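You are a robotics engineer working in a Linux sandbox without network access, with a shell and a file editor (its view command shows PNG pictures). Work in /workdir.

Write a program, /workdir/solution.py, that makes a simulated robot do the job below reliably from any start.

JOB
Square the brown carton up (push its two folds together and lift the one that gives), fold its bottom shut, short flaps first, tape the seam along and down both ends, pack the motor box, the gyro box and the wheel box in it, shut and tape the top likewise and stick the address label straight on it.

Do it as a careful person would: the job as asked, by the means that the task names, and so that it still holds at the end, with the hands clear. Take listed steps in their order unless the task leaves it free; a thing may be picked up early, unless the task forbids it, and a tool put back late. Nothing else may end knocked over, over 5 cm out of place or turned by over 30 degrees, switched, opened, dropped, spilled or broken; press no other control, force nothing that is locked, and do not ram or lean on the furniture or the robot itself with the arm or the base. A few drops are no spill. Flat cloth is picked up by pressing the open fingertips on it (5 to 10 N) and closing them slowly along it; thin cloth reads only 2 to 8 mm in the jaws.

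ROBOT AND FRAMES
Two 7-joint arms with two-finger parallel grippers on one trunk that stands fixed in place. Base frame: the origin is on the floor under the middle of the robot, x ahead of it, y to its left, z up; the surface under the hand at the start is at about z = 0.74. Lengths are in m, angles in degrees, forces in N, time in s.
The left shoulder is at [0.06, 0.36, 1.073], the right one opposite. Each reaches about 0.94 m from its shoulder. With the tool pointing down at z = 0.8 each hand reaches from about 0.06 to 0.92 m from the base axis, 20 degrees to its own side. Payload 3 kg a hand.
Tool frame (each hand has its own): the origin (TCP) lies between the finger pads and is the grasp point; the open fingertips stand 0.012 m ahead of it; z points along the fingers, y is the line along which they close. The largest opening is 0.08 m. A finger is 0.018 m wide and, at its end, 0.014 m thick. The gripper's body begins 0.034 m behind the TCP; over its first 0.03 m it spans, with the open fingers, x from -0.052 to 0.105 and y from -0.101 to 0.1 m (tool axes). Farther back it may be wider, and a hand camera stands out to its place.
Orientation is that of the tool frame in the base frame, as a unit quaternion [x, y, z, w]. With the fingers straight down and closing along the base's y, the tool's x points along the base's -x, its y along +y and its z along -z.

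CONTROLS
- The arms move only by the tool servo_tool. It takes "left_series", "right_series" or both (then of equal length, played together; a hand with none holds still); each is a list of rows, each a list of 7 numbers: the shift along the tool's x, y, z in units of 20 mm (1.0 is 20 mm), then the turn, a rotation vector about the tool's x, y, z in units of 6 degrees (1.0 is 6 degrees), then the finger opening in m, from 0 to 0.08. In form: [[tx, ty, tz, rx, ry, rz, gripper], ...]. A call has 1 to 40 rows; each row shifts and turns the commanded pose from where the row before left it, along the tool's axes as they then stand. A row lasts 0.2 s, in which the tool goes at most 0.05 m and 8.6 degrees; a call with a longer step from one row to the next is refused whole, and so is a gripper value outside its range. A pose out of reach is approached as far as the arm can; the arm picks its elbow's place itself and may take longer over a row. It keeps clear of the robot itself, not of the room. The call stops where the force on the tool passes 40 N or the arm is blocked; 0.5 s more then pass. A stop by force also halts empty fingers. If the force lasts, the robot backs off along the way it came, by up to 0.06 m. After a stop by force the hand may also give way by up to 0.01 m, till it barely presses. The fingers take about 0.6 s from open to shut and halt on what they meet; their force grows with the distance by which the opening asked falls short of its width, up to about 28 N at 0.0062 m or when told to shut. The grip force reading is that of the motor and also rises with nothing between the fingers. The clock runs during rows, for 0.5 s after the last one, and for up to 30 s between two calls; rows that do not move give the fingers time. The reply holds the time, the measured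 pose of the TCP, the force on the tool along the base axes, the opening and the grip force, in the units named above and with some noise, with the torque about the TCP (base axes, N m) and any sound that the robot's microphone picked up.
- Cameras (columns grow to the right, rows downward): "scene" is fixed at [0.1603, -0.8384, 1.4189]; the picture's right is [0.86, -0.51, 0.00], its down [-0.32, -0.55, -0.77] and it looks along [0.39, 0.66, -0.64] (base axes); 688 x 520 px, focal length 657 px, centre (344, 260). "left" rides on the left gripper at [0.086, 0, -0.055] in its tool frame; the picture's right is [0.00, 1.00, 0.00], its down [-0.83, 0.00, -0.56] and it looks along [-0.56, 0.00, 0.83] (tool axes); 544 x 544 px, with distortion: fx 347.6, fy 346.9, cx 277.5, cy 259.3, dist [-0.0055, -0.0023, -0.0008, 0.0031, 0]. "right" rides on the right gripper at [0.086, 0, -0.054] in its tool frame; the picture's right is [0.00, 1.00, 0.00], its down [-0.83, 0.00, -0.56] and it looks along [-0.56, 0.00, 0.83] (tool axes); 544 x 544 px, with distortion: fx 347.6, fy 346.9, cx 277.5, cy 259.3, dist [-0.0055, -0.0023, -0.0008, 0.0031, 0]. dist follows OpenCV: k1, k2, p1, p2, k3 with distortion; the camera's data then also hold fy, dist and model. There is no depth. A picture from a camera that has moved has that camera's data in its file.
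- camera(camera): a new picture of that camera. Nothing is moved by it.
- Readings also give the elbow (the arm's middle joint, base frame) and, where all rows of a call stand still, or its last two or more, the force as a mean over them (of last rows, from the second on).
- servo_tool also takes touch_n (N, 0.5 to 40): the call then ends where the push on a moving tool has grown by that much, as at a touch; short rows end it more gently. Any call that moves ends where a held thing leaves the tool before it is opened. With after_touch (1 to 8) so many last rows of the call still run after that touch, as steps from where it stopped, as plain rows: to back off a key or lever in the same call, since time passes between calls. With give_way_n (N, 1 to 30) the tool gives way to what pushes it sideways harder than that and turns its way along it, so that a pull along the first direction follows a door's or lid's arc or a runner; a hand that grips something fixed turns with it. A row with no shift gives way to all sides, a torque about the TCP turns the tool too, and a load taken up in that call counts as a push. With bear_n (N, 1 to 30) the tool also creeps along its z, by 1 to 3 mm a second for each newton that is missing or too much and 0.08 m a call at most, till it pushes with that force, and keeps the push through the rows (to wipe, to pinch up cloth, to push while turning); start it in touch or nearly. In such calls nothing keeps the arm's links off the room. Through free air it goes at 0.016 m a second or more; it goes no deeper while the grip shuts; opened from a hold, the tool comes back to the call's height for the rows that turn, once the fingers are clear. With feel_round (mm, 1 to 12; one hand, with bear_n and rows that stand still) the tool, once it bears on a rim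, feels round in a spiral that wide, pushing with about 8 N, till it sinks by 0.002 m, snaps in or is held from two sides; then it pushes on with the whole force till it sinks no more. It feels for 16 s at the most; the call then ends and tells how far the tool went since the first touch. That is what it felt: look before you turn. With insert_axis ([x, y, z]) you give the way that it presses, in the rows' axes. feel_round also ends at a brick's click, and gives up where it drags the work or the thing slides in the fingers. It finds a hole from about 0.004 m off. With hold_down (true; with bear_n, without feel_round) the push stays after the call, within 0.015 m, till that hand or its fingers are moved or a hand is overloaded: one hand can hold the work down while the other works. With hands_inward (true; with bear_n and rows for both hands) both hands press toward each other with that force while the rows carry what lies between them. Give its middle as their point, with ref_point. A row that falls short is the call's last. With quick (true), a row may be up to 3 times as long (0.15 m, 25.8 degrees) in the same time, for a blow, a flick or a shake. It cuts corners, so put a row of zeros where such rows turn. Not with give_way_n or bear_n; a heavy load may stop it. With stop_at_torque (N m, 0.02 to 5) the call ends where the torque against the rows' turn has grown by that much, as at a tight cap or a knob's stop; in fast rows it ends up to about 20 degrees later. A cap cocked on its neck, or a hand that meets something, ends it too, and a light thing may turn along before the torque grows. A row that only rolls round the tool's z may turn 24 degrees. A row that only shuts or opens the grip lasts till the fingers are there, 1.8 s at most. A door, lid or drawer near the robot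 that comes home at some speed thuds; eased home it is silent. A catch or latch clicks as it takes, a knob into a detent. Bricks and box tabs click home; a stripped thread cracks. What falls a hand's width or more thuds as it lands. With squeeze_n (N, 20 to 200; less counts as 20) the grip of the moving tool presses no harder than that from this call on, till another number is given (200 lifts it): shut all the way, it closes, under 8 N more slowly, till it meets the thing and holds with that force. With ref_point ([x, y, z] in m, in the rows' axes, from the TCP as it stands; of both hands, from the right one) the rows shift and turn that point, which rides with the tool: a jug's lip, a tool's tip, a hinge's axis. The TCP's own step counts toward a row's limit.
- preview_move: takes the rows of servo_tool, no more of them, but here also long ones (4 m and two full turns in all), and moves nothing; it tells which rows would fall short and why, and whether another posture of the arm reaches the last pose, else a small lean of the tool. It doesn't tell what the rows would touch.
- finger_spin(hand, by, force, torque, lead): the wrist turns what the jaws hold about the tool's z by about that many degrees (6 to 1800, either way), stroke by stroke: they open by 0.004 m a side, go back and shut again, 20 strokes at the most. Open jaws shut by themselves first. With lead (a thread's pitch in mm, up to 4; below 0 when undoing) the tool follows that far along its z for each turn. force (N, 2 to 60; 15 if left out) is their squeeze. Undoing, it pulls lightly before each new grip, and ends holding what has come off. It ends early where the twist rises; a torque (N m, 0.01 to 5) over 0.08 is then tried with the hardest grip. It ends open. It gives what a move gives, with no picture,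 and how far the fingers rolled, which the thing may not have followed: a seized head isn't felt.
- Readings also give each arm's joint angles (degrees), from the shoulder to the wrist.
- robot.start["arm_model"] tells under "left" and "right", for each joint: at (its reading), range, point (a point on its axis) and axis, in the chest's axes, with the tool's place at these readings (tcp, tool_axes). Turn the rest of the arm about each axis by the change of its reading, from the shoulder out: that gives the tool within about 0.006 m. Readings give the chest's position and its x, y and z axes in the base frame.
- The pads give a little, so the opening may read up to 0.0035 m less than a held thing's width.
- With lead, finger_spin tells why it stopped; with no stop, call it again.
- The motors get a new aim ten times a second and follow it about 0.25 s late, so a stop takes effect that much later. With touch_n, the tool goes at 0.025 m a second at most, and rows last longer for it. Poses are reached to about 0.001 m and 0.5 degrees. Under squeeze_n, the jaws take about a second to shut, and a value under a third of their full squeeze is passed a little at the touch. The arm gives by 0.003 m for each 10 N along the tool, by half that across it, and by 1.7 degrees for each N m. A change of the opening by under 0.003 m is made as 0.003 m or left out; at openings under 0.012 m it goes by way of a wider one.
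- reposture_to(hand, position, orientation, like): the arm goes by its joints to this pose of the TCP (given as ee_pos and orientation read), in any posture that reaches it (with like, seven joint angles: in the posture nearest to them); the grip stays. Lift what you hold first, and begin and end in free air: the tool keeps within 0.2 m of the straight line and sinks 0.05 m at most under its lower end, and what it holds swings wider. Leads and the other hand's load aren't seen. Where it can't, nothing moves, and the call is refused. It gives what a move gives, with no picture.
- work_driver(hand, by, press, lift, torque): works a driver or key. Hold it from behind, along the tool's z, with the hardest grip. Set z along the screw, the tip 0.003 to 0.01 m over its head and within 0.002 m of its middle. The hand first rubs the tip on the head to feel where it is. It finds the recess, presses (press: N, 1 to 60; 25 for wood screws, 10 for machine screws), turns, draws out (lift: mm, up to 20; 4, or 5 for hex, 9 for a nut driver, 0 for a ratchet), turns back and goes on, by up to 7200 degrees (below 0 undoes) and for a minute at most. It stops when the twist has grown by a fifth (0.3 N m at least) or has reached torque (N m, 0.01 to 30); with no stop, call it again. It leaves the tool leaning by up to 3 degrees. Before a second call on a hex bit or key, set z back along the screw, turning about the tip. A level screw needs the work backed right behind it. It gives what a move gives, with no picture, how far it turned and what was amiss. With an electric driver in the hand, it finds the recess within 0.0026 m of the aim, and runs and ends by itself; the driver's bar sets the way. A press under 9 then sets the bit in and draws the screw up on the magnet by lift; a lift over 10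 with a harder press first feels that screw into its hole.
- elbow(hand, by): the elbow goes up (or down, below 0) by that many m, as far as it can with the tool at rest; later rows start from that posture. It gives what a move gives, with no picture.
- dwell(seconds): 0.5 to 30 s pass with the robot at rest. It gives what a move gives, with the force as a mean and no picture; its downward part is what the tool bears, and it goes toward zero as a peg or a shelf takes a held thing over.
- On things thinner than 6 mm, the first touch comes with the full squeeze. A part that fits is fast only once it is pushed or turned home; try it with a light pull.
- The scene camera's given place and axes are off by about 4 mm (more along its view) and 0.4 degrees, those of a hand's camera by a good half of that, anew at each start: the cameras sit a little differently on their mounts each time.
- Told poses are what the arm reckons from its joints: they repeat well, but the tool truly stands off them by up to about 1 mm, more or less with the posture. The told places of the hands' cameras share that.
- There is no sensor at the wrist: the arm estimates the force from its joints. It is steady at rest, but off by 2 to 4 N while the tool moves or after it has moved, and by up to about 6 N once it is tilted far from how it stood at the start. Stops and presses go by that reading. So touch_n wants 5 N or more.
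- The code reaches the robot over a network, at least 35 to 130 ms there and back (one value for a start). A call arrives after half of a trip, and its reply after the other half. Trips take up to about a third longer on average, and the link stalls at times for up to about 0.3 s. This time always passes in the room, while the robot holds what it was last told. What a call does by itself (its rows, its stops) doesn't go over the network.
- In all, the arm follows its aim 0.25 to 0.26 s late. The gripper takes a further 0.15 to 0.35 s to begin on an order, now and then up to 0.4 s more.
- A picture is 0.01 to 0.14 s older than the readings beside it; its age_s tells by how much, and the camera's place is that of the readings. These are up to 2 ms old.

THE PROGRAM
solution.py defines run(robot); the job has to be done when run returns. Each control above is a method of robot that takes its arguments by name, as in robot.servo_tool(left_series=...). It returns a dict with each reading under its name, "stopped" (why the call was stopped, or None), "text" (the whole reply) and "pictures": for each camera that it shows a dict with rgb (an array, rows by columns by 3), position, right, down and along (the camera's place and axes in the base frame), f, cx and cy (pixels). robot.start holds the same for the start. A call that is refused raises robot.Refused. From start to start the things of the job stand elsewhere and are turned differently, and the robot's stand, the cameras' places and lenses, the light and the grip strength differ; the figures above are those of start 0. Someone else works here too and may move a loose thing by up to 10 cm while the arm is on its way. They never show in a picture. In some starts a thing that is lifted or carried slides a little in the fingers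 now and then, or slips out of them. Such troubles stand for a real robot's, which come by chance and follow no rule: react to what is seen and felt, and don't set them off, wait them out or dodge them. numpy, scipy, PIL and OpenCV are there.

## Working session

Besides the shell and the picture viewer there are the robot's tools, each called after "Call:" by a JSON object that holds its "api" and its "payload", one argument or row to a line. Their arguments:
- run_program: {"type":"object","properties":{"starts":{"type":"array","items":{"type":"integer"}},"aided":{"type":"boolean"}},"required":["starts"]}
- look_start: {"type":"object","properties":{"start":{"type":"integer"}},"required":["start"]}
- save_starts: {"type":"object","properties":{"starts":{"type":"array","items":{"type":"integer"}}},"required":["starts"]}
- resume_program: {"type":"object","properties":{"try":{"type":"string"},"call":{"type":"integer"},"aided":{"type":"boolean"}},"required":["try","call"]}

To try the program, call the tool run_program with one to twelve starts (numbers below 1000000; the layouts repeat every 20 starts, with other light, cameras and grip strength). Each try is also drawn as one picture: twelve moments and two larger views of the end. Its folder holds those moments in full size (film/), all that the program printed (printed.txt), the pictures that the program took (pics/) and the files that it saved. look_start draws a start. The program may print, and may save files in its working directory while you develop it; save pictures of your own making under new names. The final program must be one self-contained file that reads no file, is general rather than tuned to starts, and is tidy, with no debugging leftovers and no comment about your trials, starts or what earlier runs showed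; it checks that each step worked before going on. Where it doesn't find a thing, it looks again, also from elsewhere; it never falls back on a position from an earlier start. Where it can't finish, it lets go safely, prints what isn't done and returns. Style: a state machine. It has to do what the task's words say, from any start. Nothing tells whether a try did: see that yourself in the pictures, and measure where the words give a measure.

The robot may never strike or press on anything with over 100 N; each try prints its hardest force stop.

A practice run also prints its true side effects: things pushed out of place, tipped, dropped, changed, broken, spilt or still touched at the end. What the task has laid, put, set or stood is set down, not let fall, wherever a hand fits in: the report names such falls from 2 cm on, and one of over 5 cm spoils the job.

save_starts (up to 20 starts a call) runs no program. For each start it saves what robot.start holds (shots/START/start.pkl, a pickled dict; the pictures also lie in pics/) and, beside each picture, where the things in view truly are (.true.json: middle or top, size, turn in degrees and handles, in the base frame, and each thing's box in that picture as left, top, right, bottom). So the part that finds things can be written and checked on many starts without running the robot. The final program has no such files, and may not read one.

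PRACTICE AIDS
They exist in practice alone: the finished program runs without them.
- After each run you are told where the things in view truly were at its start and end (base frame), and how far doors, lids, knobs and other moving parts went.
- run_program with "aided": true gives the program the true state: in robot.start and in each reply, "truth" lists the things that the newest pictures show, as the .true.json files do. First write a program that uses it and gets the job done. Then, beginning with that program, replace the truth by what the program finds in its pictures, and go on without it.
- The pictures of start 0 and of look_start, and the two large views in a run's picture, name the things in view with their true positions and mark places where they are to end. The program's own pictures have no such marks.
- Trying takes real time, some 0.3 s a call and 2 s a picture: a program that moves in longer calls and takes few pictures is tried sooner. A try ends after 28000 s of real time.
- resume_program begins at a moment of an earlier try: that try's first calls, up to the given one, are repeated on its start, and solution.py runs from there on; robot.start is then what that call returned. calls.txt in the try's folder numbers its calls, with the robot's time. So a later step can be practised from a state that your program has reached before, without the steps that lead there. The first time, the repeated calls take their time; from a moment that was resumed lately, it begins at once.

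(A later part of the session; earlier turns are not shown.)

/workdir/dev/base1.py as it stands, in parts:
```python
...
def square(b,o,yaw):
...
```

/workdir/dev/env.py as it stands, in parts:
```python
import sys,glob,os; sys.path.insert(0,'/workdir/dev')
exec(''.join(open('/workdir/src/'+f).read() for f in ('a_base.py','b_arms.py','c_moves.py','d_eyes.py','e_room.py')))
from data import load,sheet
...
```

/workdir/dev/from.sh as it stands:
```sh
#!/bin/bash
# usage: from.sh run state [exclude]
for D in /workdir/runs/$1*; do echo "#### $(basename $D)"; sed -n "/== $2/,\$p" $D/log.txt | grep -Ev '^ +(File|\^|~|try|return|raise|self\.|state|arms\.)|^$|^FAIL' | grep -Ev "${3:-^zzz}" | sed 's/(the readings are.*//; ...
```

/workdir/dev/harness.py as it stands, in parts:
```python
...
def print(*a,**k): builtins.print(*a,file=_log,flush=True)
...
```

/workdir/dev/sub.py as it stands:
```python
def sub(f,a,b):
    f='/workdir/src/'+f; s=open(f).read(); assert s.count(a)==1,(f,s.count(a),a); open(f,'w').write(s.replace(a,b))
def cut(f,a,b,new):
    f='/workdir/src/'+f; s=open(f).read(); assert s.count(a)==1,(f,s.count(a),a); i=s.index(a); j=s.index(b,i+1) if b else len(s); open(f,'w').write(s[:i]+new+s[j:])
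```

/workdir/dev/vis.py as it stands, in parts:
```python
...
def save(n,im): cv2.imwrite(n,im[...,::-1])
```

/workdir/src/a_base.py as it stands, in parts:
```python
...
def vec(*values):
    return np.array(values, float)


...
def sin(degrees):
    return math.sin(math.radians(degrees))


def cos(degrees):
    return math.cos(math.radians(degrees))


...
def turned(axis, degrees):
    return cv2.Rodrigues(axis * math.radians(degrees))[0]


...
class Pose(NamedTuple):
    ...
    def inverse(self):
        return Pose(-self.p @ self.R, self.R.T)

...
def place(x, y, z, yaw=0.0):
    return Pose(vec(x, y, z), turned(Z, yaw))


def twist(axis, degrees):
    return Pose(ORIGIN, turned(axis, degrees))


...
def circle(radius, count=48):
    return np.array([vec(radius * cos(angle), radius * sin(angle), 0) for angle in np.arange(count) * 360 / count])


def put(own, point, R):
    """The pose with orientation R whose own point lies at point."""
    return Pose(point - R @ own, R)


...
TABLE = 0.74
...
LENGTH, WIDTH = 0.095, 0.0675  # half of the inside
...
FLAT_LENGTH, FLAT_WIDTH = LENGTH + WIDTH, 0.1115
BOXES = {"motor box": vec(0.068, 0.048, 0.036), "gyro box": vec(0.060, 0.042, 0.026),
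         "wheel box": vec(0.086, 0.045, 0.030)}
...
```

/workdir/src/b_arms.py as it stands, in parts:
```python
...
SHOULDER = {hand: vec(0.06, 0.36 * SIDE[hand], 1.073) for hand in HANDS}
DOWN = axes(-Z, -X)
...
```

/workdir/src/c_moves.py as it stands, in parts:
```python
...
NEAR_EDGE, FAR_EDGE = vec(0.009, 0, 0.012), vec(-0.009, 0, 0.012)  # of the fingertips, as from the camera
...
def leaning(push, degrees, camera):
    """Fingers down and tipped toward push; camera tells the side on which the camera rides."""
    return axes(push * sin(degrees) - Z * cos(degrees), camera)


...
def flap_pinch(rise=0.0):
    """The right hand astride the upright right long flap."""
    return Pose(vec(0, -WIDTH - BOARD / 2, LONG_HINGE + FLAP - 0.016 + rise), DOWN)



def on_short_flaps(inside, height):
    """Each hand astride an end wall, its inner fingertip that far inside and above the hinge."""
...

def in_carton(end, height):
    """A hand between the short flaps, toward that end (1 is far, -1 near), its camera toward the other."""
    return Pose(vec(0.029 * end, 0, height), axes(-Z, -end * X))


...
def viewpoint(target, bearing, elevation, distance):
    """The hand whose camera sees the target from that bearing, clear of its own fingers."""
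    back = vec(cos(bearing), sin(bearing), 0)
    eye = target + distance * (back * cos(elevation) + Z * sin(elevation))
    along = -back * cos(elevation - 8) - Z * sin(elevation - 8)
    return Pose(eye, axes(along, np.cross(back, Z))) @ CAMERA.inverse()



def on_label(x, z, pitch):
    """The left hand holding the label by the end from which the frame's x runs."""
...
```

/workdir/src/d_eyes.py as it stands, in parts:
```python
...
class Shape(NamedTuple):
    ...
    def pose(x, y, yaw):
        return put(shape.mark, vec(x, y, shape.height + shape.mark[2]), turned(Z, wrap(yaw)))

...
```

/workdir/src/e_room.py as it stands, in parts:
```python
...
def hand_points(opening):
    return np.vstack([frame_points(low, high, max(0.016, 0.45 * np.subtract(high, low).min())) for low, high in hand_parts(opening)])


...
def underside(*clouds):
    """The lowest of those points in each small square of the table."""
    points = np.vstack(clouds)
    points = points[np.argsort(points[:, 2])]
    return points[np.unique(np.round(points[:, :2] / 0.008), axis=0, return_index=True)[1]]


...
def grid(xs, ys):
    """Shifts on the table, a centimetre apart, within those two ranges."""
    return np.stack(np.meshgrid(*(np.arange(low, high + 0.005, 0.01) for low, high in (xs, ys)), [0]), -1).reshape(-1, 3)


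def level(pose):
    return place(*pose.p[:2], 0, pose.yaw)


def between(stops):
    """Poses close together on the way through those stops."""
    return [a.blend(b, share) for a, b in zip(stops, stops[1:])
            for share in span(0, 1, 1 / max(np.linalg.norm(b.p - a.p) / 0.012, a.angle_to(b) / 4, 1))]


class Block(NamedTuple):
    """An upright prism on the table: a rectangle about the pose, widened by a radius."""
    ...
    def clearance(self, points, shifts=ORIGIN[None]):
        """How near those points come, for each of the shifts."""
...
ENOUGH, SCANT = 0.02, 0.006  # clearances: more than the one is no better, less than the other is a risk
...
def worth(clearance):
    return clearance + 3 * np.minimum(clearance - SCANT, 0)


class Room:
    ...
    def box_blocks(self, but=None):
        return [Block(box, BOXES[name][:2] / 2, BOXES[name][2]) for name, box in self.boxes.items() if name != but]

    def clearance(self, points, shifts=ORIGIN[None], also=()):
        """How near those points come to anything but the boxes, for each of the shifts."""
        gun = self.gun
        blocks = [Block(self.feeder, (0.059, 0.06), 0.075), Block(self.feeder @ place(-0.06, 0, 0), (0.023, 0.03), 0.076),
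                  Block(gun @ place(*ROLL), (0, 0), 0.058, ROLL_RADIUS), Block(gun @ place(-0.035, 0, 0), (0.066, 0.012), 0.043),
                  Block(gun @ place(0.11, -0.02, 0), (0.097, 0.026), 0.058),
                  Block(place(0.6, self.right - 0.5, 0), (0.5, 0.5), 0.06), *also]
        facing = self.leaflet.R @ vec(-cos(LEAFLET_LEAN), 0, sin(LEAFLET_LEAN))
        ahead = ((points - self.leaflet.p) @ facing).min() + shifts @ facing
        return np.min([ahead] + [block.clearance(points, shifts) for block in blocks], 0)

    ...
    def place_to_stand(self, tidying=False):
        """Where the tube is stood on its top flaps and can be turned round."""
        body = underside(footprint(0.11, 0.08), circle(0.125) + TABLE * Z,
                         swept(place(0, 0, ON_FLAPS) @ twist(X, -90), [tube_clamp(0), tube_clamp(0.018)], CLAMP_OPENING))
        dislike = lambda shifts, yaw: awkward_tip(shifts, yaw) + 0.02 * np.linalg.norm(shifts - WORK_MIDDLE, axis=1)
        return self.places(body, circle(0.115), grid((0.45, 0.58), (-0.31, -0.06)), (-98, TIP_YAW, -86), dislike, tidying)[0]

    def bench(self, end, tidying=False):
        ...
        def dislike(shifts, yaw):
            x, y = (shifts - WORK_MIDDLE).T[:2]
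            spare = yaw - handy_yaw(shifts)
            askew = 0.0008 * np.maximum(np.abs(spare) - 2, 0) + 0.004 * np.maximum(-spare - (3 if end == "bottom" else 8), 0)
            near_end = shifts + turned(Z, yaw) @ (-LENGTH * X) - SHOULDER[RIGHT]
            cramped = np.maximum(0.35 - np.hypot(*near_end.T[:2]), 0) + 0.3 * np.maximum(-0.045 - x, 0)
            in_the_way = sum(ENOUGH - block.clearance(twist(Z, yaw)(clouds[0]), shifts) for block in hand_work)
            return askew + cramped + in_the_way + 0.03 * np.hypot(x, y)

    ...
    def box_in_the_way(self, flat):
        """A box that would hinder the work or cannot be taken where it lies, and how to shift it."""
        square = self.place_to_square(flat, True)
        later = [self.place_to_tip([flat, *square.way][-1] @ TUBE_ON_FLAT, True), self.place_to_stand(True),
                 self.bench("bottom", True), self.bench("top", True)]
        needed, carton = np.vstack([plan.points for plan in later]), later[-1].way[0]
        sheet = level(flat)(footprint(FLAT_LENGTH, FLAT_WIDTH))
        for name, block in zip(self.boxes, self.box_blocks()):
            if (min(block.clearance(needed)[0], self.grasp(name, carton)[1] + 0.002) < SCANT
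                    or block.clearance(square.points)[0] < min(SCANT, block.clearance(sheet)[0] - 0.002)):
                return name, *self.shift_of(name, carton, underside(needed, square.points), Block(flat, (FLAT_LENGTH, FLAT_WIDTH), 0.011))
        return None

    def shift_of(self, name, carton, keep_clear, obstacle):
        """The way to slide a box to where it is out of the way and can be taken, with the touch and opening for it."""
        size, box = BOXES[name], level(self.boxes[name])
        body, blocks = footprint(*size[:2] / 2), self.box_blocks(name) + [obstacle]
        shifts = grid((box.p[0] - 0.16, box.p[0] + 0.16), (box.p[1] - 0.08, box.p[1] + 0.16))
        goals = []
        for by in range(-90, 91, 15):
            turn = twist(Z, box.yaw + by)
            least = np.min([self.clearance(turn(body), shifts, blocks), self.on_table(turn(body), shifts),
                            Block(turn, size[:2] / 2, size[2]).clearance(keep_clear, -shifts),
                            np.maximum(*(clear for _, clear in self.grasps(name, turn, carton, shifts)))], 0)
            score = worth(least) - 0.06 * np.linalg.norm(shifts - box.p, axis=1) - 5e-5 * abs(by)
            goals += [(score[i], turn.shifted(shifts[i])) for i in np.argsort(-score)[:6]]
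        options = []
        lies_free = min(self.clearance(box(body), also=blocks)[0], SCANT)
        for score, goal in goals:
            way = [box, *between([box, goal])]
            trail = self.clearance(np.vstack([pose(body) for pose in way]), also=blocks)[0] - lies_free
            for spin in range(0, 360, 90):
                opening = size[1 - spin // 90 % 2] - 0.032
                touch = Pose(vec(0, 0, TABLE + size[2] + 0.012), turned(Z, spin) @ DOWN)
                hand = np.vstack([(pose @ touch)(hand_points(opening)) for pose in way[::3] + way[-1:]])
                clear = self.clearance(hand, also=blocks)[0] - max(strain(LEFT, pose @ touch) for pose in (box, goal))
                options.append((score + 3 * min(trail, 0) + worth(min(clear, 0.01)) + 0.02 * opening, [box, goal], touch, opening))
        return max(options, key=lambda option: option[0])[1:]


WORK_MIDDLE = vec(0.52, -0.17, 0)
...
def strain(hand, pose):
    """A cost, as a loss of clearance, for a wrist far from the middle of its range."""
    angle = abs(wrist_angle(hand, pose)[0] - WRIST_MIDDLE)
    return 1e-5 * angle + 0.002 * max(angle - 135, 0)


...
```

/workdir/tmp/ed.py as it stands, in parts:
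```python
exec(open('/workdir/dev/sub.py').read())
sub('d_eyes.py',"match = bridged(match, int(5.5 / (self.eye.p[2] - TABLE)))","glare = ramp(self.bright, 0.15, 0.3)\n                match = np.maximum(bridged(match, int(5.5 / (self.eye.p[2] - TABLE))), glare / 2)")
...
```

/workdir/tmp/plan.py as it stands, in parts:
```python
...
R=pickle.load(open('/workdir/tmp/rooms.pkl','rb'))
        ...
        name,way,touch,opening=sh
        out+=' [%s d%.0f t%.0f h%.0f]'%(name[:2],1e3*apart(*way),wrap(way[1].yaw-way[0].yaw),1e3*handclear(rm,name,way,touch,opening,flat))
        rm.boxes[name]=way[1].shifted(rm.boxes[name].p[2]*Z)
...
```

```bash
cd /workdir; python3 - <<'EOF'
exec(open('/workdir/dev/sub.py').read())
sub('e_room.py','''            near_end = shifts + turned(Z, yaw) @ (-LENGTH * X) - SHOULDER[RIGHT]
            cramped = np.maximum(0.35 - np.hypot(*near_end.T[:2]), 0) + 0.3 * np.maximum(-0.045 - x, 0)
''','''            handle_end = shifts + turned(Z, max(yaw, yaw - spare.min())) @ (-0.34 * X) - SHOULDER[RIGHT]
            cramped = np.maximum(0.165 - np.hypot(*handle_end.T[:2]), 0) + 0.3 * np.maximum(-0.045 - x, 0)
'''.replace('max(yaw, yaw - spare.min())','yaw'))
sub('e_room.py','Block(self.feeder, (0.059, 0.06), 0.075), Block(self.feeder @ place(-0.06, 0, 0), (0.023, 0.03), 0.076)','Block(self.feeder, (0.059, 0.06), 0.077), Block(self.feeder @ place(-0.06, 0, 0), (0.023, 0.03), 0.079)')
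EOF
export OMP_NUM_THREADS=1; (python3 tmp/plan.py 0 1 2 3 4 5 6 7 8 9 > tmp/o1.txt &  python3 tmp/plan.py 10 11 12 13 14 15 16 17 18 19 > tmp/o2.txt; wait); cat tmp/o1.txt tmp/o2.txt; dev/from.sh 078_start47 survey | head -60
```

```text
 0  b 0.55 -0.26 21( 6) d174 c20 t 0.51 -0.28 27( 9) d165 c8 | grasp 19 19 20  [wh d73 t15 h-1] 8s
 1  b 0.54 -0.27 21( 6) d166 c20 t 0.51 -0.28 27( 9) d165 c14 | grasp 19 20 19  [wh d0 t-30 h20] 7s
 2  b 0.52 -0.10 18(19) d207 c20 t 0.49 -0.14 12(21) d178 c9 | grasp 19 20 20  [mo d30 t0 h20] 7s
 3  b 0.54 -0.23 21(10) d163 c20 t 0.51 -0.28 27( 9) d165 c10 | grasp 19 20 20  [wh d0 t30 h15] 8s
 4  b 0.55 -0.17 12(13) d198 c20 t 0.55 -0.17 12(13) d198 c20 | grasp 20 20 20  [wh d166 t0 h20] 9s
 5  b 0.51 -0.14 18(19) d171 c20 t 0.52 -0.14 18(17) d179 c20 | grasp 20 19 19  [wh d14 t-30 h18] 7s
 6  b 0.52 -0.17 15(16) d166 c20 t 0.52 -0.17 15(16) d166 c20 | grasp 19 13 19  [mo d100 t0 h20] [wh d0 t-30 h20] 10s
 7  b 0.52 -0.15 18(17) d172 c20 t 0.52 -0.16 18(17) d166 c20 | grasp 20 20 5  2s
 8  b 0.53 -0.18 15(14) d169 c20 t 0.57 -0.21  6( 8) d206 c20 | grasp 16 20 20  [mo d82 t-60 h20] 7s
 9  b 0.52 -0.05 21(20) d236 c20 t 0.49 -0.06 24(23) d201 c20 | grasp 19 19 19  [wh d61 t-30 h20] 6s
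10  b 0.52 -0.17 15(16) d166 c20 t 0.46 -0.11 18(26) d164 c18 | grasp 19 19 20  [mo d45 t-15 h20] [mo d168 t-15 h10] [gy d30 t0 h20] [wh d30 t15 h12] 22s
11  b 0.52 -0.17 15(16) d166 c20 t 0.52 -0.21  6(14) d167 c13 | grasp 5 20 20  [mo d73 t15 h7] 7s
12  b 0.52 -0.17 15(16) d166 c20 t 0.53 -0.18 24(14) d165 c20 | grasp 19 20 19  [wh d36 t0 h15] [mo d158 t30 h14] 12s
13  b 0.52 -0.17 15(16) d166 c20 t 0.52 -0.26 27(10) d166 c20 | grasp 20 19 20  [wh d22 t0 h20] 7s
14  b 0.53 -0.14 18(16) d186 c20 t 0.49 -0.10 24(22) d170 c20 | grasp 19 19 19  [wh d40 t0 h20] 7s
15  b 0.52 -0.17 15(16) d166 c20 t 0.46 -0.09 21(26) d170 c19 | grasp 11 20 20  [mo d22 t-30 h20] [wh d20 t45 h14] 13s
16  b 0.52 -0.14 18(17) d179 c20 t 0.51 -0.14 18(19) d171 c20 | grasp 20 20 6  [wh d70 t60 h8] [mo d40 t-60 h20] 12s
17  b 0.52 -0.15 18(17) d172 c20 t 0.53 -0.16 15(15) d181 c20 | grasp 20 20 16  [mo d160 t0 h20] [gy d41 t45 h20] 11s
18  b 0.52 -0.17 15(16) d166 c20 t 0.54 -0.21 24(11) d170 c20 | grasp 14 20 20  2s
19  b 0.50 -0.14 18(20) d164 c11 t 0.58 -0.22 27( 6) d218 c3 | grasp 19 19 19  [mo d85 t-15 h20] [wh d0 t15 h20] 11s
#### 078_start47
== survey call 1 t=1
   11 carton at 0.533 -0.188 146 err  -1.2  -0.7   0.3 q0.94
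   11 tape gun at 0.459 -0.465 10 err   0.2  -0.9   0.7 q0.93
   11 label feeder at 0.643 0.169 -0 err  -1.9  -1.2  -0.1 q0.80
   11 motor box at 0.397 0.089 69 err   2.0  -1.8   0.5 q0.29
   11 gyro box at 0.392 0.190 130 err  -2.0  -1.8  -1.4 q0.76
   11 wheel box at 0.515 0.189 9 err  -0.6  -0.2  -0.2 q0.69
== make_room call 14 t=16
   17 wheel box at 0.517 0.189 8 err   0.7  -0.1  -0.6 q0.98
   STOP 18 stopped in row 4 (left hand): the force on the tool passed its limit at 40 N 
make_room: a move was stopped in row 4 (left hand): the force on the tool passed its limit at 40 N
  21 t=26  l[0.514 0.189 0.784] F[-0 0 1] g54.0 j4=139| r[0.440 -0.520 1.080] F[1 -1 -0] g80.0 j4=142|  lw=2 | C [0.477, -0.15, 0.742] yaw -34.0 tilt 0
      l [ 18  23   2 139  -3  17 -58] elbow [0.25 0.29 1.33]
      r [-23 -24   0 142   0  62 -23] elbow [ 0.01 -0.34  1.39]
== survey call 22 t=28
   32 carton at 0.533 -0.188 147 err  -0.8  -0.4   0.6 q0.95
   32 tape gun at 0.459 -0.465 10 err   0.2  -0.8   0.5 q0.94
   32 label feeder at 0.654 0.167 -0 err -12.4   2.6   5.9 q0.62
   32 motor box at 0.395 0.091 64 err   0.1  -4.1  -4.3 q0.20
   32 gyro box at 0.393 0.191 129 err  -2.2  -1.3  -2.4 q0.78
   32 wheel box at 0.515 0.189 9 err  -0.8   0.2  -0.0 q0.86
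== make_room call 34 t=44
== place_flat call 36 t=48
   39 carton at 0.533 -0.188 146 err  -1.6  -0.6   0.1 q0.98
   42 carton at 0.540 -0.190 -31 err   5.1   2.3   2.6 q0.90
== place_flat call 47 t=62
   50 carton at 0.534 -0.180 141 err  -1.7  -1.5  -0.4 q0.98
== square_up call 51 t=68
   56 carton at 0.534 -0.179 -40 err  -1.8  -1.5  -0.5 q0.79
== place_tube call 70 t=118
   75 tube at 0.508 -0.156 -40 shear 0.8 err   0.5   1.2   0.5 (0.9) q0.95
== place_tube call 86 t=150
   91 tube at 0.519 -0.171 -98 shear 1.4 err  -0.1   0.4   0.1 (0.9) q0.96
== stand_up call 92 t=159
== turn_to_bench call 106 t=199
   111 carton at 0.523 -0.180 88 flaps 0 0 0 0 (0 -0 0 0) err   0.4  -1.1  -0.2 sh 89.8 q0.93
== turn_to_bench call 119 t=224
   124 carton at 0.525 -0.150 19 flaps 0 0 0 0 (0 -0 0 -0) err   0.8  -0.7   0.6 sh 87.2 q0.95
== fold_short_flaps call 125 t=233
== fold_long_flaps call 135 t=267
   140 carton at 0.529 -0.151 14 flaps 60 60 0 0 (93 95 -1 -1) err   1.4   0.1   0.6 sh 87.1 q0.95
== hold_shut call 149 t=301
   154 carton at 0.528 -0.153 15 flaps 68 74 50 56 (90 94 52 52) err   0.3  -0.3   1.5 sh 87.1 q0.90
   161 carton at 0.527 -0.151 13 flaps 90 90 90 90 (91 94 90 90) err   0.4   2.7  -1.0 sh 87.1 q0.91
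== take_gun call 162 t=328
   165 tape gun at 0.460 -0.465 10 err   0.5  -0.4   0.6 q0.93
   168 tape gun at 0.460 -0.464 9 err   1.4  -0.3   0.3 q0.94
== tape call 172 t=344
   gun in hand [ 0.  1. -2.] [-0.  0. -3.]
   SOUND 196 ['snap']
   roller skew 3 shift 2.8 slid 1.9 gap 22.1
== put_gun_back call 199 t=400
   in hand red [-0.   0.1 -1. ] 1.7 q0.80 
== check_tape call 210 t=423
   215 carton at 0.529 -0.153 15 flaps 90 90 90 90 (91 94 90 90) err   0.4  -0.1   1.3 sh 87.1 q0.95
   220 taped True
== turn_over call 221 t=436
== splay call 236 t=482
   241 carton at 0.522 -0.150 19 flaps 0 -2 0 0 (-0 -0 0 1) err   1.5  -0.1   0.9 sh 87.1 q0.96
```

```bash
cd /workdir; python3 - <<'EOF'
exec(open('/workdir/dev/sub.py').read())
sub('e_room.py','''            handle_end = shifts + turned(Z, yaw) @ (-0.34 * X) - SHOULDER[RIGHT]
            cramped = np.maximum(0.165 - np.hypot(*handle_end.T[:2]), 0) + 0.3 * np.maximum(-0.045 - x, 0)
''','''            near_end, handle_end = (np.hypot(*(shifts - turned(Z, yaw) @ (back * X) - SHOULDER[RIGHT]).T[:2]) for back in (LENGTH, 0.34))
            cramped = (np.maximum(0.35 - near_end, 0) + 0.3 * np.maximum(-0.045 - x, 0)
                       + (1 if end == "bottom" else 0.2) * np.maximum(0.163 - handle_end, 0))
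''')
sub('e_room.py','''                return name, *self.shift_of(name, carton, underside(needed, square.points), Block(flat, (FLAT_LENGTH, FLAT_WIDTH), 0.011))
''','''                shift = self.shift_of(name, carton, underside(needed, square.points), Block(flat, (FLAT_LENGTH, FLAT_WIDTH), 0.011))
                if shift:
                    return name, *shift
''')
cut('e_room.py','''        options = []
        lies_free = min(''','''

WORK_MIDDLE''','''        options = []
        lies_free = min(self.clearance(box(body), also=blocks)[0], SCANT)
        for score, goal in goals:
            way = [box, *between([box, goal])]
            trail = self.clearance(np.vstack([pose(body) for pose in way]), also=blocks)[0] - lies_free
            for touch, opening, hand in touches:
                clear = self.clearance(np.vstack([pose(hand) for pose in way[::3] + way[-1:]]), also=blocks)[0]
                if clear > SCANT / 2:
                    clear -= max(strain(LEFT, pose @ touch) for pose in (box, goal))
                    options.append((score + 3 * min(trail, 0) + worth(min(clear, 0.01)) + 0.04 * opening, [box, goal], touch, opening))
        return max(options, key=lambda option: option[0], default=())[1:]
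''')
sub('e_room.py','''        shifts = grid((box.p[0] - 0.16''','''        touches = [(touch, opening, underside(touch(hand_points(opening)))) for touch, opening in box_touches(size)]
        shifts = grid((box.p[0] - 0.16''')
sub('c_moves.py','''def in_carton(end''','''def box_touches(size):
    """The ways to set both fingertips on a box, as far apart as its top allows: each with its opening."""
    for spin in range(0, 360, 30):
        room = min((size[0] - 0.018) / max(abs(sin(spin)), 0.1), (size[1] - 0.018) / max(abs(cos(spin)), 0.1))
        yield Pose(vec(0, 0, TABLE + size[2] + 0.012), turned(Z, spin) @ DOWN), room - 0.014


def in_carton(end''')
sub('c_moves.py','''FLAP - 0.016 + rise), DOWN)



''','''FLAP - 0.016 + rise), DOWN)


''')
sub('c_moves.py','''CAMERA.inverse()



''','''CAMERA.inverse()


''')
EOF
export OMP_NUM_THREADS=1; (python3 tmp/plan.py 0 1 2 3 4 5 6 7 8 9 > tmp/o1.txt &  python3 tmp/plan.py 10 11 12 13 14 15 16 17 18 19 > tmp/o2.txt; wait); cat tmp/o1.txt tmp/o2.txt
```

```text
 0  b 0.55 -0.26 21( 6) d174 c20 t 0.49 -0.27 27(12) d142 c19 | grasp 19 19 -15  4s
 1  b 0.54 -0.27 21( 6) d166 c20 t 0.50 -0.28 27(10) d156 c16 | grasp 19 20 19  [wh d0 t-30 h20] 5s
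 2  b 0.52 -0.10 18(19) d207 c20 t 0.49 -0.21  9(17) d135 c10 | grasp 19 20 20  2s
 3  b 0.54 -0.23 21(10) d163 c20 t 0.52 -0.29 12( 7) d127 c10 | grasp 19 20 20  [wh d0 t30 h15] 5s
 4  b 0.55 -0.17 12(13) d198 c20 t 0.55 -0.17 12(13) d198 c20 | grasp 20 20 20  [wh d166 t0 h20] 6s
 5  b 0.50 -0.14 18(20) d164 c20 t 0.52 -0.14 18(17) d179 c20 | grasp 20 19 19  [wh d14 t-30 h18] 5s
 6  b 0.52 -0.17 15(16) d166 c20 t 0.52 -0.17 15(16) d166 c20 | grasp 19 13 19  [mo d100 t0 h20] [wh d0 t-30 h20] 6s
 7  b 0.52 -0.15 18(17) d172 c20 t 0.52 -0.16 18(17) d166 c20 | grasp 20 20 5  2s
 8  b 0.53 -0.18 15(14) d169 c20 t 0.54 -0.23  9(10) d163 c20 | grasp 16 20 20  [mo d82 t-60 h20] 4s
 9  b 0.52 -0.05 21(20) d236 c20 t 0.49 -0.06 24(23) d201 c20 | grasp 19 19 19  [wh d61 t-30 h20] 4s
10  b 0.52 -0.17 15(16) d166 c20 t 0.48 -0.13 24(23) d143 c19 | grasp 14 19 20  [mo d42 t0 h14] [gy d30 t-15 h19] [mo d30 t0 h15] [gy d20 t-15 h15] 15s
11  b 0.54 -0.23  9(10) d163 c20 t 0.51 -0.21 12(15) d142 c20 | grasp 14 20 20  [mo d76 t-15 h7] 5s
12  b 0.52 -0.17 15(16) d166 c20 t 0.51 -0.15 21(18) d159 c20 | grasp 19 20 20  [wh d22 t0 h15] [wh d14 t0 h17] [mo d158 t30 h14] [wh d14 t45 h20] [mo d30 t15 h19] 16s
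13  b 0.52 -0.17 15(16) d166 c20 t 0.48 -0.17 21(21) d123 c20 | grasp 20 19 20  [mo d54 t30 h20] [wh d22 t0 h20] 7s
14  b 0.53 -0.14 18(16) d186 c20 t 0.49 -0.11 24(22) d164 c20 | grasp 19 19 19  [wh d40 t0 h20] 5s
15  b 0.52 -0.17 15(16) d166 c20 t 0.47 -0.15 21(23) d128 c19 | grasp 9 20 20  [wh d20 t45 h14] 5s
16  b 0.52 -0.14 18(17) d179 c20 t 0.51 -0.15 18(18) d164 c20 | grasp 14 20 16  [wh d161 t15 h9] 5s
17  b 0.52 -0.15 18(17) d172 c20 t 0.53 -0.16 15(15) d181 c20 | grasp 20 20 16  [mo d160 t0 h20] [gy d41 t45 h19] 7s
18  b 0.52 -0.17 15(16) d166 c20 t 0.52 -0.22 15(13) d141 c20 | grasp 14 11 20  2s
19  b 0.50 -0.14 18(20) d164 c11 t 0.46 -0.16 24(23) d109 c12 | grasp 19 19 19  [mo d85 t-15 h20] [wh d0 t15 h20] 8s
```

```bash
cd /workdir; cat > tmp/k40.py <<'EOF'
__name__='x'
exec(open('/workdir/tmp/plan.py').read())
def draw(rm,flat,extra=(),S=1100):
    im=np.full((700,900,3),255,np.uint8)
    px=lambda P:np.stack([(0.35-P[...,1])*S*0.85,(0.95-P[...,0])*S*0.85],-1).astype(np.int32)
    def rect(p,hx,hy,c): cv2.polylines(im,[px(p(np.array([[hx,hy,0],[-hx,hy,0],[-hx,-hy,0],[hx,-hy,0]])))],True,c,1)
    rect(flat,FLAT_LENGTH,FLAT_WIDTH,(150,100,0)); rect(rm.feeder,0.059,0.06,(0,0,0)); rect(rm.feeder@place(-0.06,0,0),0.023,0.03,(90,90,90))
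    rect(rm.gun@place(0.05,0,0),0.15,0.05,(255,0,0))
    for n,c in zip(BOXES,((0,0,255),(0,160,0),(255,130,0))):
        if n in rm.boxes: rect(rm.boxes[n],*BOXES[n][:2]/2,c)
    cv2.polylines(im,[px(np.array([[rm.front,-0.6],[rm.front,rm.left],[0.95,rm.left]]))],False,(0,0,0),1)
    cv2.polylines(im,[px(rm.leaflet(np.array([[0,-0.4,0],[0,0.4,0]])))],False,(0,0,0),1)
    for P,c in extra:
        for q in px(P): cv2.circle(im,tuple(map(int,q)),1,c,-1)
    return im
if len(sys.argv)>1 and sys.argv[0].endswith('k40.py'):
    from PIL import Image
    rm,flat=room(int(sys.argv[1])); Image.fromarray(draw(rm,flat)).save('/workdir/tmp/m.png')
    name='wheel box'; size=BOXES[name]; box=level(rm.boxes[name]); blocks=rm.box_blocks(name)+[Block(flat,(FLAT_LENGTH,FLAT_WIDTH),0.011)]
    for t,o in box_touches(size): print(round(t.yaw),round(o,3),rm.clearance((box@t)(hand_points(o)),also=blocks))
EOF
python3 tmp/k40.py 0
```

```text
180 0.013 [-0.001]
-150 0.017 [-0.001]
-120 0.04 [-0.001]
-90 0.054 [-0.001]
-60 0.04 [-0.001]
-30 0.017 [-0.001]
0 0.013 [-0.001]
30 0.017 [-0.001]
60 0.04 [-0.003]
90 0.054 [-0.003]
120 0.04 [-0.003]
150 0.017 [-0.001]
```

View /workdir/tmp/m.png

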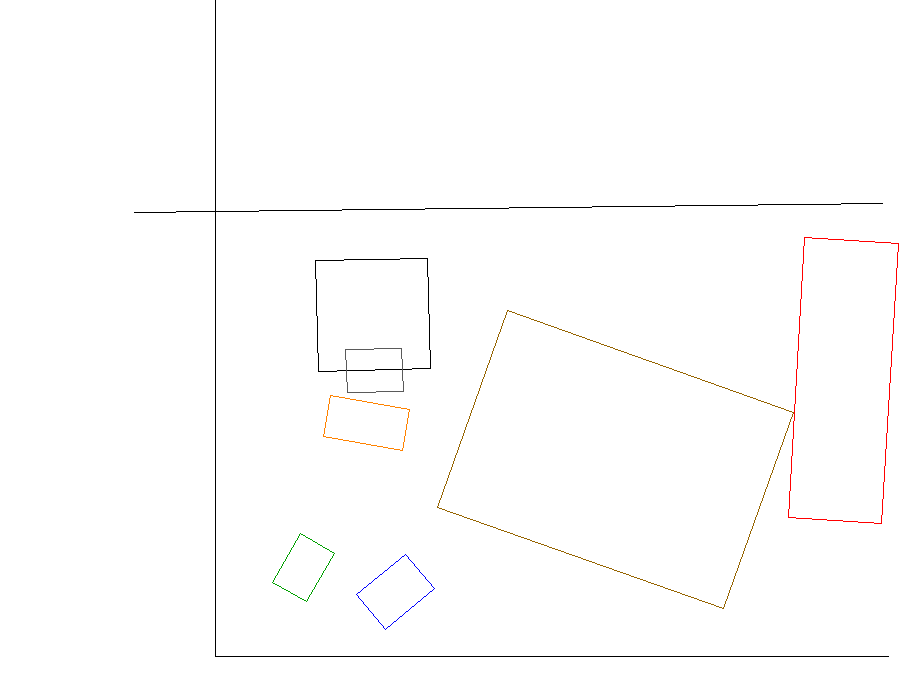

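```bash
cd /workdir; python3 - <<'EOF'
exec(open('/workdir/dev/sub.py').read())
cut('c_moves.py','def box_touches','def in_carton','''def box_touches(size):
    """The ways to set both fingertips on a box, as far apart as its top allows: each with its opening."""
    top = (TABLE + size[2]) * Z
    for spin in range(0, 360, 30):
        room = min((size[0] - 0.018) / max(abs(sin(spin)), 0.1), (size[1] - 0.018) / max(abs(cos(spin)), 0.1))
        for touch in (put(0.012 * Z, top, DOWN), put(NEAR_EDGE, top, leaning(X, 18, -X))):
            yield twist(Z, spin) @ touch, room - 0.014


''')
sub('e_room.py','''worth(min(clear, 0.01)) + 0.04 * opening, [box''','''worth(min(clear, 0.01)) + 0.04 * opening - 0.01 * touch.R[2, 2], [box''')
EOF
sed -i 's/h%.0f\]/h%.0f o%.0f l%.0f]/; s/name,way,touch,opening,flat))$/name,way,touch,opening,flat),1e3*opening,math.degrees(math.acos(-touch.R[2,2])))/' tmp/plan.py
export OMP_NUM_THREADS=1; (python3 tmp/plan.py 0 1 2 3 4 5 6 7 8 9 > tmp/o1.txt &  python3 tmp/plan.py 10 11 12 13 14 15 16 17 18 19 > tmp/o2.txt; wait); cat tmp/o1.txt tmp/o2.txt
```

```text
 0  b 0.55 -0.26 21( 6) d174 c20 t 0.49 -0.27 27(12) d142 c19 | grasp 19 19 20  [wh d73 t15 h10 o54 l18] 6s
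 1  b 0.54 -0.27 21( 6) d166 c20 t 0.50 -0.28 27(10) d156 c16 | grasp 19 20 19  [wh d0 t-30 h20 o54 l0] 5s
 2  b 0.52 -0.10 18(19) d207 c20 t 0.49 -0.21  9(17) d135 c10 | grasp 19 20 20  2s
 3  b 0.54 -0.23 21(10) d163 c20 t 0.52 -0.29 12( 7) d127 c10 | grasp 19 20 20  [wh d0 t30 h15 o54 l0] 6s
 4  b 0.55 -0.17 12(13) d198 c20 t 0.55 -0.17 12(13) d198 c20 | grasp 20 20 20  [wh d142 t15 h13 o54 l18] 6s
 5  b 0.50 -0.14 18(20) d164 c20 t 0.52 -0.14 18(17) d179 c20 | grasp 20 19 19  [wh d14 t-30 h18 o54 l0] 5s
 6  b 0.52 -0.17 15(16) d166 c20 t 0.52 -0.17 15(16) d166 c20 | grasp 19 13 19  [mo d100 t0 h20 o44 l0] [wh d0 t-30 h20 o54 l0] 8s
 7  b 0.52 -0.15 18(17) d172 c20 t 0.52 -0.16 18(17) d166 c20 | grasp 20 20 5  2s
 8  b 0.53 -0.18 15(14) d169 c20 t 0.54 -0.23  9(10) d163 c20 | grasp 16 20 20  [mo d82 t-60 h20 o21 l0] 5s
 9  b 0.52 -0.05 21(20) d236 c20 t 0.49 -0.06 24(23) d201 c20 | grasp 19 19 19  [wh d61 t-30 h20 o17 l0] 5s
10  b 0.52 -0.17 15(16) d166 c20 t 0.48 -0.13 24(23) d143 c19 | grasp 14 19 20  [mo d42 t0 h14 o44 l0] [gy d30 t-15 h19 o34 l0] [mo d30 t0 h15 o44 l0] [gy d20 t-15 h15 o34 l0] 16s
11  b 0.54 -0.23  9(10) d163 c20 t 0.51 -0.21 12(15) d142 c20 | grasp 14 20 20  [mo d76 t-15 h8 o21 l18] 5s
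12  b 0.52 -0.17 15(16) d166 c20 t 0.51 -0.15 21(18) d159 c20 | grasp 19 20 20  [wh d22 t0 h15 o54 l0] [wh d14 t0 h17 o54 l0] [mo d158 t30 h14 o16 l0] [wh d14 t45 h20 o54 l0] [mo d30 t15 h19 o44 l0] 18s
13  b 0.52 -0.17 15(16) d166 c20 t 0.48 -0.17 21(21) d123 c20 | grasp 20 19 20  [mo d54 t30 h20 o44 l0] [wh d22 t0 h20 o54 l0] 9s
14  b 0.53 -0.14 18(16) d186 c20 t 0.49 -0.11 24(22) d164 c20 | grasp 19 19 19  [wh d40 t0 h20 o54 l0] 5s
15  b 0.52 -0.17 15(16) d166 c20 t 0.47 -0.15 21(23) d128 c19 | grasp 9 20 20  [wh d20 t45 h14 o54 l0] 6s
16  b 0.52 -0.14 18(17) d179 c20 t 0.51 -0.15 18(18) d164 c20 | grasp 20 20 15  [wh d80 t60 h10 o54 l18] [mo d40 t-60 h20 o44 l0] 9s
17  b 0.52 -0.15 18(17) d172 c20 t 0.53 -0.16 15(15) d181 c20 | grasp 20 20 16  [mo d160 t0 h20 o44 l0] [gy d41 t45 h19 o34 l0] 9s
18  b 0.52 -0.17 15(16) d166 c20 t 0.52 -0.22 15(13) d141 c20 | grasp 14 11 20  2s
19  b 0.50 -0.14 18(20) d164 c11 t 0.46 -0.16 24(23) d109 c12 | grasp 19 19 19  [mo d85 t-15 h20 o44 l0] [wh d0 t15 h20 o54 l0] 9s
```

```bash
cd /workdir; ls runs/078_start49 | grep -v ck_; cat runs/078_start49/printed.txt | head; grep -il "slip" runs/*/log.txt | head -30; grep -h "slip\|left the tool\|leaves" runs/*/log.txt | cut -c1-200 | sort | uniq -c | sort -rn | head -20
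```

```text
calls.txt
data
film
film.png
log.txt
pics
printed.txt
solution.py
runs/065_start43/log.txt
runs/078_start45/log.txt
runs/078_start49/log.txt
runs/078_start51/log.txt
runs/081_start45/log.txt
      3 take_gun: a thing has slipped out of the fingers
      1 tape: a thing has slipped out of the fingers
      1 pack: a thing has slipped out of the fingers
      1    STOP 487 stopped in row 5 (right hand): the held thing left the tool; the commanded pose is now the measured one
      1    STOP 310 stopped in row 8 (left hand): the held thing left the tool; the commanded pose is now the measured one
      1    STOP 266 stopped in row 3 (right hand): the held thing left the tool; the commanded pose is now the measured one
      1    STOP 216 stopped in row 4 (right hand): the held thing left the tool; the commanded pose is now the measured one
      1    STOP 130 stopped in row 3 (right hand): the held thing left the tool; the commanded pose is now the measured one
```

```bash
cd /workdir; dev/from.sh 078_start49 splay | head -70; sed -n '290,316p' runs/078_start49/calls.txt | cut -c1-160
```

```text
#### 078_start49
== splay call 233 t=488
   238 carton at 0.492 -0.070 25 flaps 0 0 2 0 (0 -0 0 1) err   0.4  -0.1   0.5 sh 87.1 q0.97
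== pack call 246 t=522
   251 carton at 0.493 -0.070 25 flaps 0 -2 -49 -47 (0 -0 -48 -47) err   1.1  -1.0   0.9 sh 87.1 q0.96
   255 motor box at 0.328 0.179 151 err  -1.3  -1.3   0.9 q0.61
   258 motor box at 0.329 0.178 150 err  -0.7  -1.1   0.4 q0.94
   in hand motor box [-3.5  0.   0.6] 1.6 q0.58 true [ 0.   0.3 -1.6] tilt 0
== pack call 270 t=567
   275 carton at 0.491 -0.068 25 flaps 0 -2 -49 -47 (0 -0 -49 -48) err   0.4  -1.3   0.9 sh 87.1 q0.83
   279 gyro box at 0.376 0.260 -9 err   1.8   0.2  -0.4 q0.90
   282 gyro box at 0.378 0.260 -10 err  -0.0   0.0  -0.5 q0.97
   in hand gyro box [-0.5  0.   1.6] 1.6 q0.55 true [1.9 0.4 0.9] tilt 2
== pack call 294 t=608
   299 carton at 0.491 -0.068 25 flaps 0 -2 -49 -47 (0 -0 -49 -48) err   0.6  -1.3   1.0 sh 87.1 q0.79
   304 wheel box at 0.444 0.164 167 err  -1.3  -0.8   0.1 q0.97
   307 wheel box at 0.445 0.164 167 err   0.3  -0.5   0.4 q0.98
   STOP 310 stopped in row 8 (left hand): the held thing left the tool; the commanded pose is now the measured one
   SOUND 310 ['thud']
pack: a thing has slipped out of the fingers
  313 t=634  l[0.473 0.061 1.000] F[1 -0 0] g0.0 j4=132| r[0.440 -0.520 1.080] F[0 2 -3] g79.8 j4=142| thud  btf=-47.9 fbf=90.3 ftf=-48.6 lw=87.1 rbf=90 | C [0.459, -0.00
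      l [ 22  -2  13 132   1  50  41] elbow [0.12 0.32 1.39]
      r [-27 -24   4 142   2  62 -24] elbow [ 0.01 -0.33  1.4 ]
== pack call 314 t=636
   319 carton at 0.491 -0.068 25 flaps 0 -2 -49 -47 (0 -0 -49 -48) err   0.5  -1.6   0.8 sh 87.1 q0.80
   323 wheel box at 0.461 0.117 4 err  -2.0  -0.4   0.3 q0.95
   326 wheel box at 0.463 0.118 4 err  -0.3   0.2   0.4 q0.99
   in hand wheel box [0.1 0.  2.6] 0.4 q0.49 true [ 0.6 -0.3  1.7] tilt 1
== fold_short_flaps call 338 t=675
   343 carton at 0.493 -0.085 21 flaps 0 -2 -67 -47 (0 -0 -64 -48) err   0.7  -1.7   0.7 sh 87.1 q0.73
== fold_long_flaps call 354 t=718
   359 carton at 0.495 -0.085 21 flaps 60 60 -67 -47 (58 59 -64 -48) err   0.4  -1.8   0.8 sh 87.1 q0.79
== hold_shut call 370 t=772
   375 carton at 0.489 -0.063 9 flaps 70 58 28 48 (88 84 -64 49) err   2.7  22.1 -11.8 sh 87.1 q0.80
   382 carton at 0.494 -0.085 21 flaps 90 90 -74 90 (90 94 -72 86) err  -1.6   0.5  -0.3 sh 87.1 q0.85
hold_shut: the flaps are not held shut
  385 t=799  l[0.431 -0.076 0.842] F[-3 4 15] g59.7 j4=122| r[0.527 -0.171 1.006] F[-3 1 -2] g80.1 j4=132|  bbf=90.1 btf=85.9 fbf=90.1 ftf=-72.3 lbf=89.7 ltf=94 lw=87.1 r
      l [  49   27   -9  122 -105   -4  108] elbow [0.21 0.21 1.32]
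      r [ -22   -3   40  132   20   53 -104] elbow [ 0.12 -0.33  1.39]
== hold_shut call 386 t=801
   391 carton at 0.490 -0.064 9 flaps 74 60 24 48 (89 84 -64 50) err   2.0  21.7 -10.5 sh 87.1 q0.79
hold_shut: a long flap stayed up
  394 t=808  l[0.535 0.030 1.002] F[1 1 -1] g79.8 j4=120| r[0.453 -0.201 1.002] F[-0 0 -1] g80.1 j4=152|  btf=50.3 fbf=90.1 ftf=-63.8 lbf=89.7 ltf=84.4 lw=87.1 rbf=89.7 r
      l [ 22   8  10 120  19  50 -90] elbow [0.17 0.3  1.37]
      r [-23 -26  43 152  44  46 -83] elbow [ 0.   -0.28  1.38]
== fold_long_flaps call 395 t=810
   400 carton at 0.490 -0.066 9 flaps 76 62 20 46 (89 84 -64 50) err   1.2  19.8 -10.9 sh 87.1 q0.78
== hold_shut call 411 t=852
   416 carton at 0.489 -0.055 6 flaps 76 60 26 46 (89 84 -64 51) err   1.9  23.5 -12.9 sh 87.1 q0.78
   423 carton at 0.495 -0.081 20 flaps 90 90 18 90 (89 95 -80 53) err  -1.8   0.5   0.0 sh 87.1 q0.85
hold_shut: the flaps are not held shut
  426 t=879  l[0.430 -0.064 0.842] F[-3 6 16] g60.0 j4=123| r[0.521 -0.165 1.007] F[0 0 -2] g79.8 j4=133|  bbf=90 btf=52.7 fbf=90 ftf=-79.7 lbf=89.7 ltf=94.6 lw=87.1 rbf=
      l [  36   26    4  123 -109   -2  104] elbow [0.23 0.23 1.32]
      r [ -20   -4   39  133   21   52 -101] elbow [ 0.11 -0.32  1.39]
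== hold_shut call 427 t=882
   432 carton at 0.490 -0.061 9 flaps 76 62 24 48 (89 84 -64 51) err   1.0  20.8 -10.6 sh 87.1 q0.79
hold_shut: a long flap stayed up
  435 t=889  l[0.537 0.033 1.002] F[-1 1 -2] g79.8 j4=120| r[0.453 -0.196 1.002] F[1 -2 -3] g79.8 j4=152|  btf=50.6 fbf=90 ftf=-63.8 lbf=89.7 ltf=84.4 lw=87.1 rbf=89.7 rt
      l [ 10   9  21 120  16  50 -89] elbow [0.18 0.31 1.37]
      r [-21 -25  41 152  42  46 -80] elbow [ 0.01 -0.28  1.39]
end 438 898.8 not done: ['fold the top shut', 'tape the top', 'stick the label on']
290 603.4 s servo_tool
291 605.5 s servo_tool
292 606.6 s dwell
293 606.8 s camera
294 608.0 s dwell
295 611.5 s servo_tool
296 612.7 s dwell
297 612.9 s camera
298 614.0 s dwell
299 614.2 s camera
300 619.1 s servo_tool
301 620.5 s reposture_to
302 621.9 s servo_tool
303 623.1 s dwell
304 623.2 s camera
305 626.1 s servo_tool
306 627.3 s dwell
307 627.5 s camera
308 629.5 s servo_tool
309 631.4 s servo_tool
310 633.8 s servo_tool
311 634.0 s camera
312 634.2 s camera
313 634.4 s camera
314 635.6 s dwell
315 639.8 s servo_tool
316 641.0 s dwell
```

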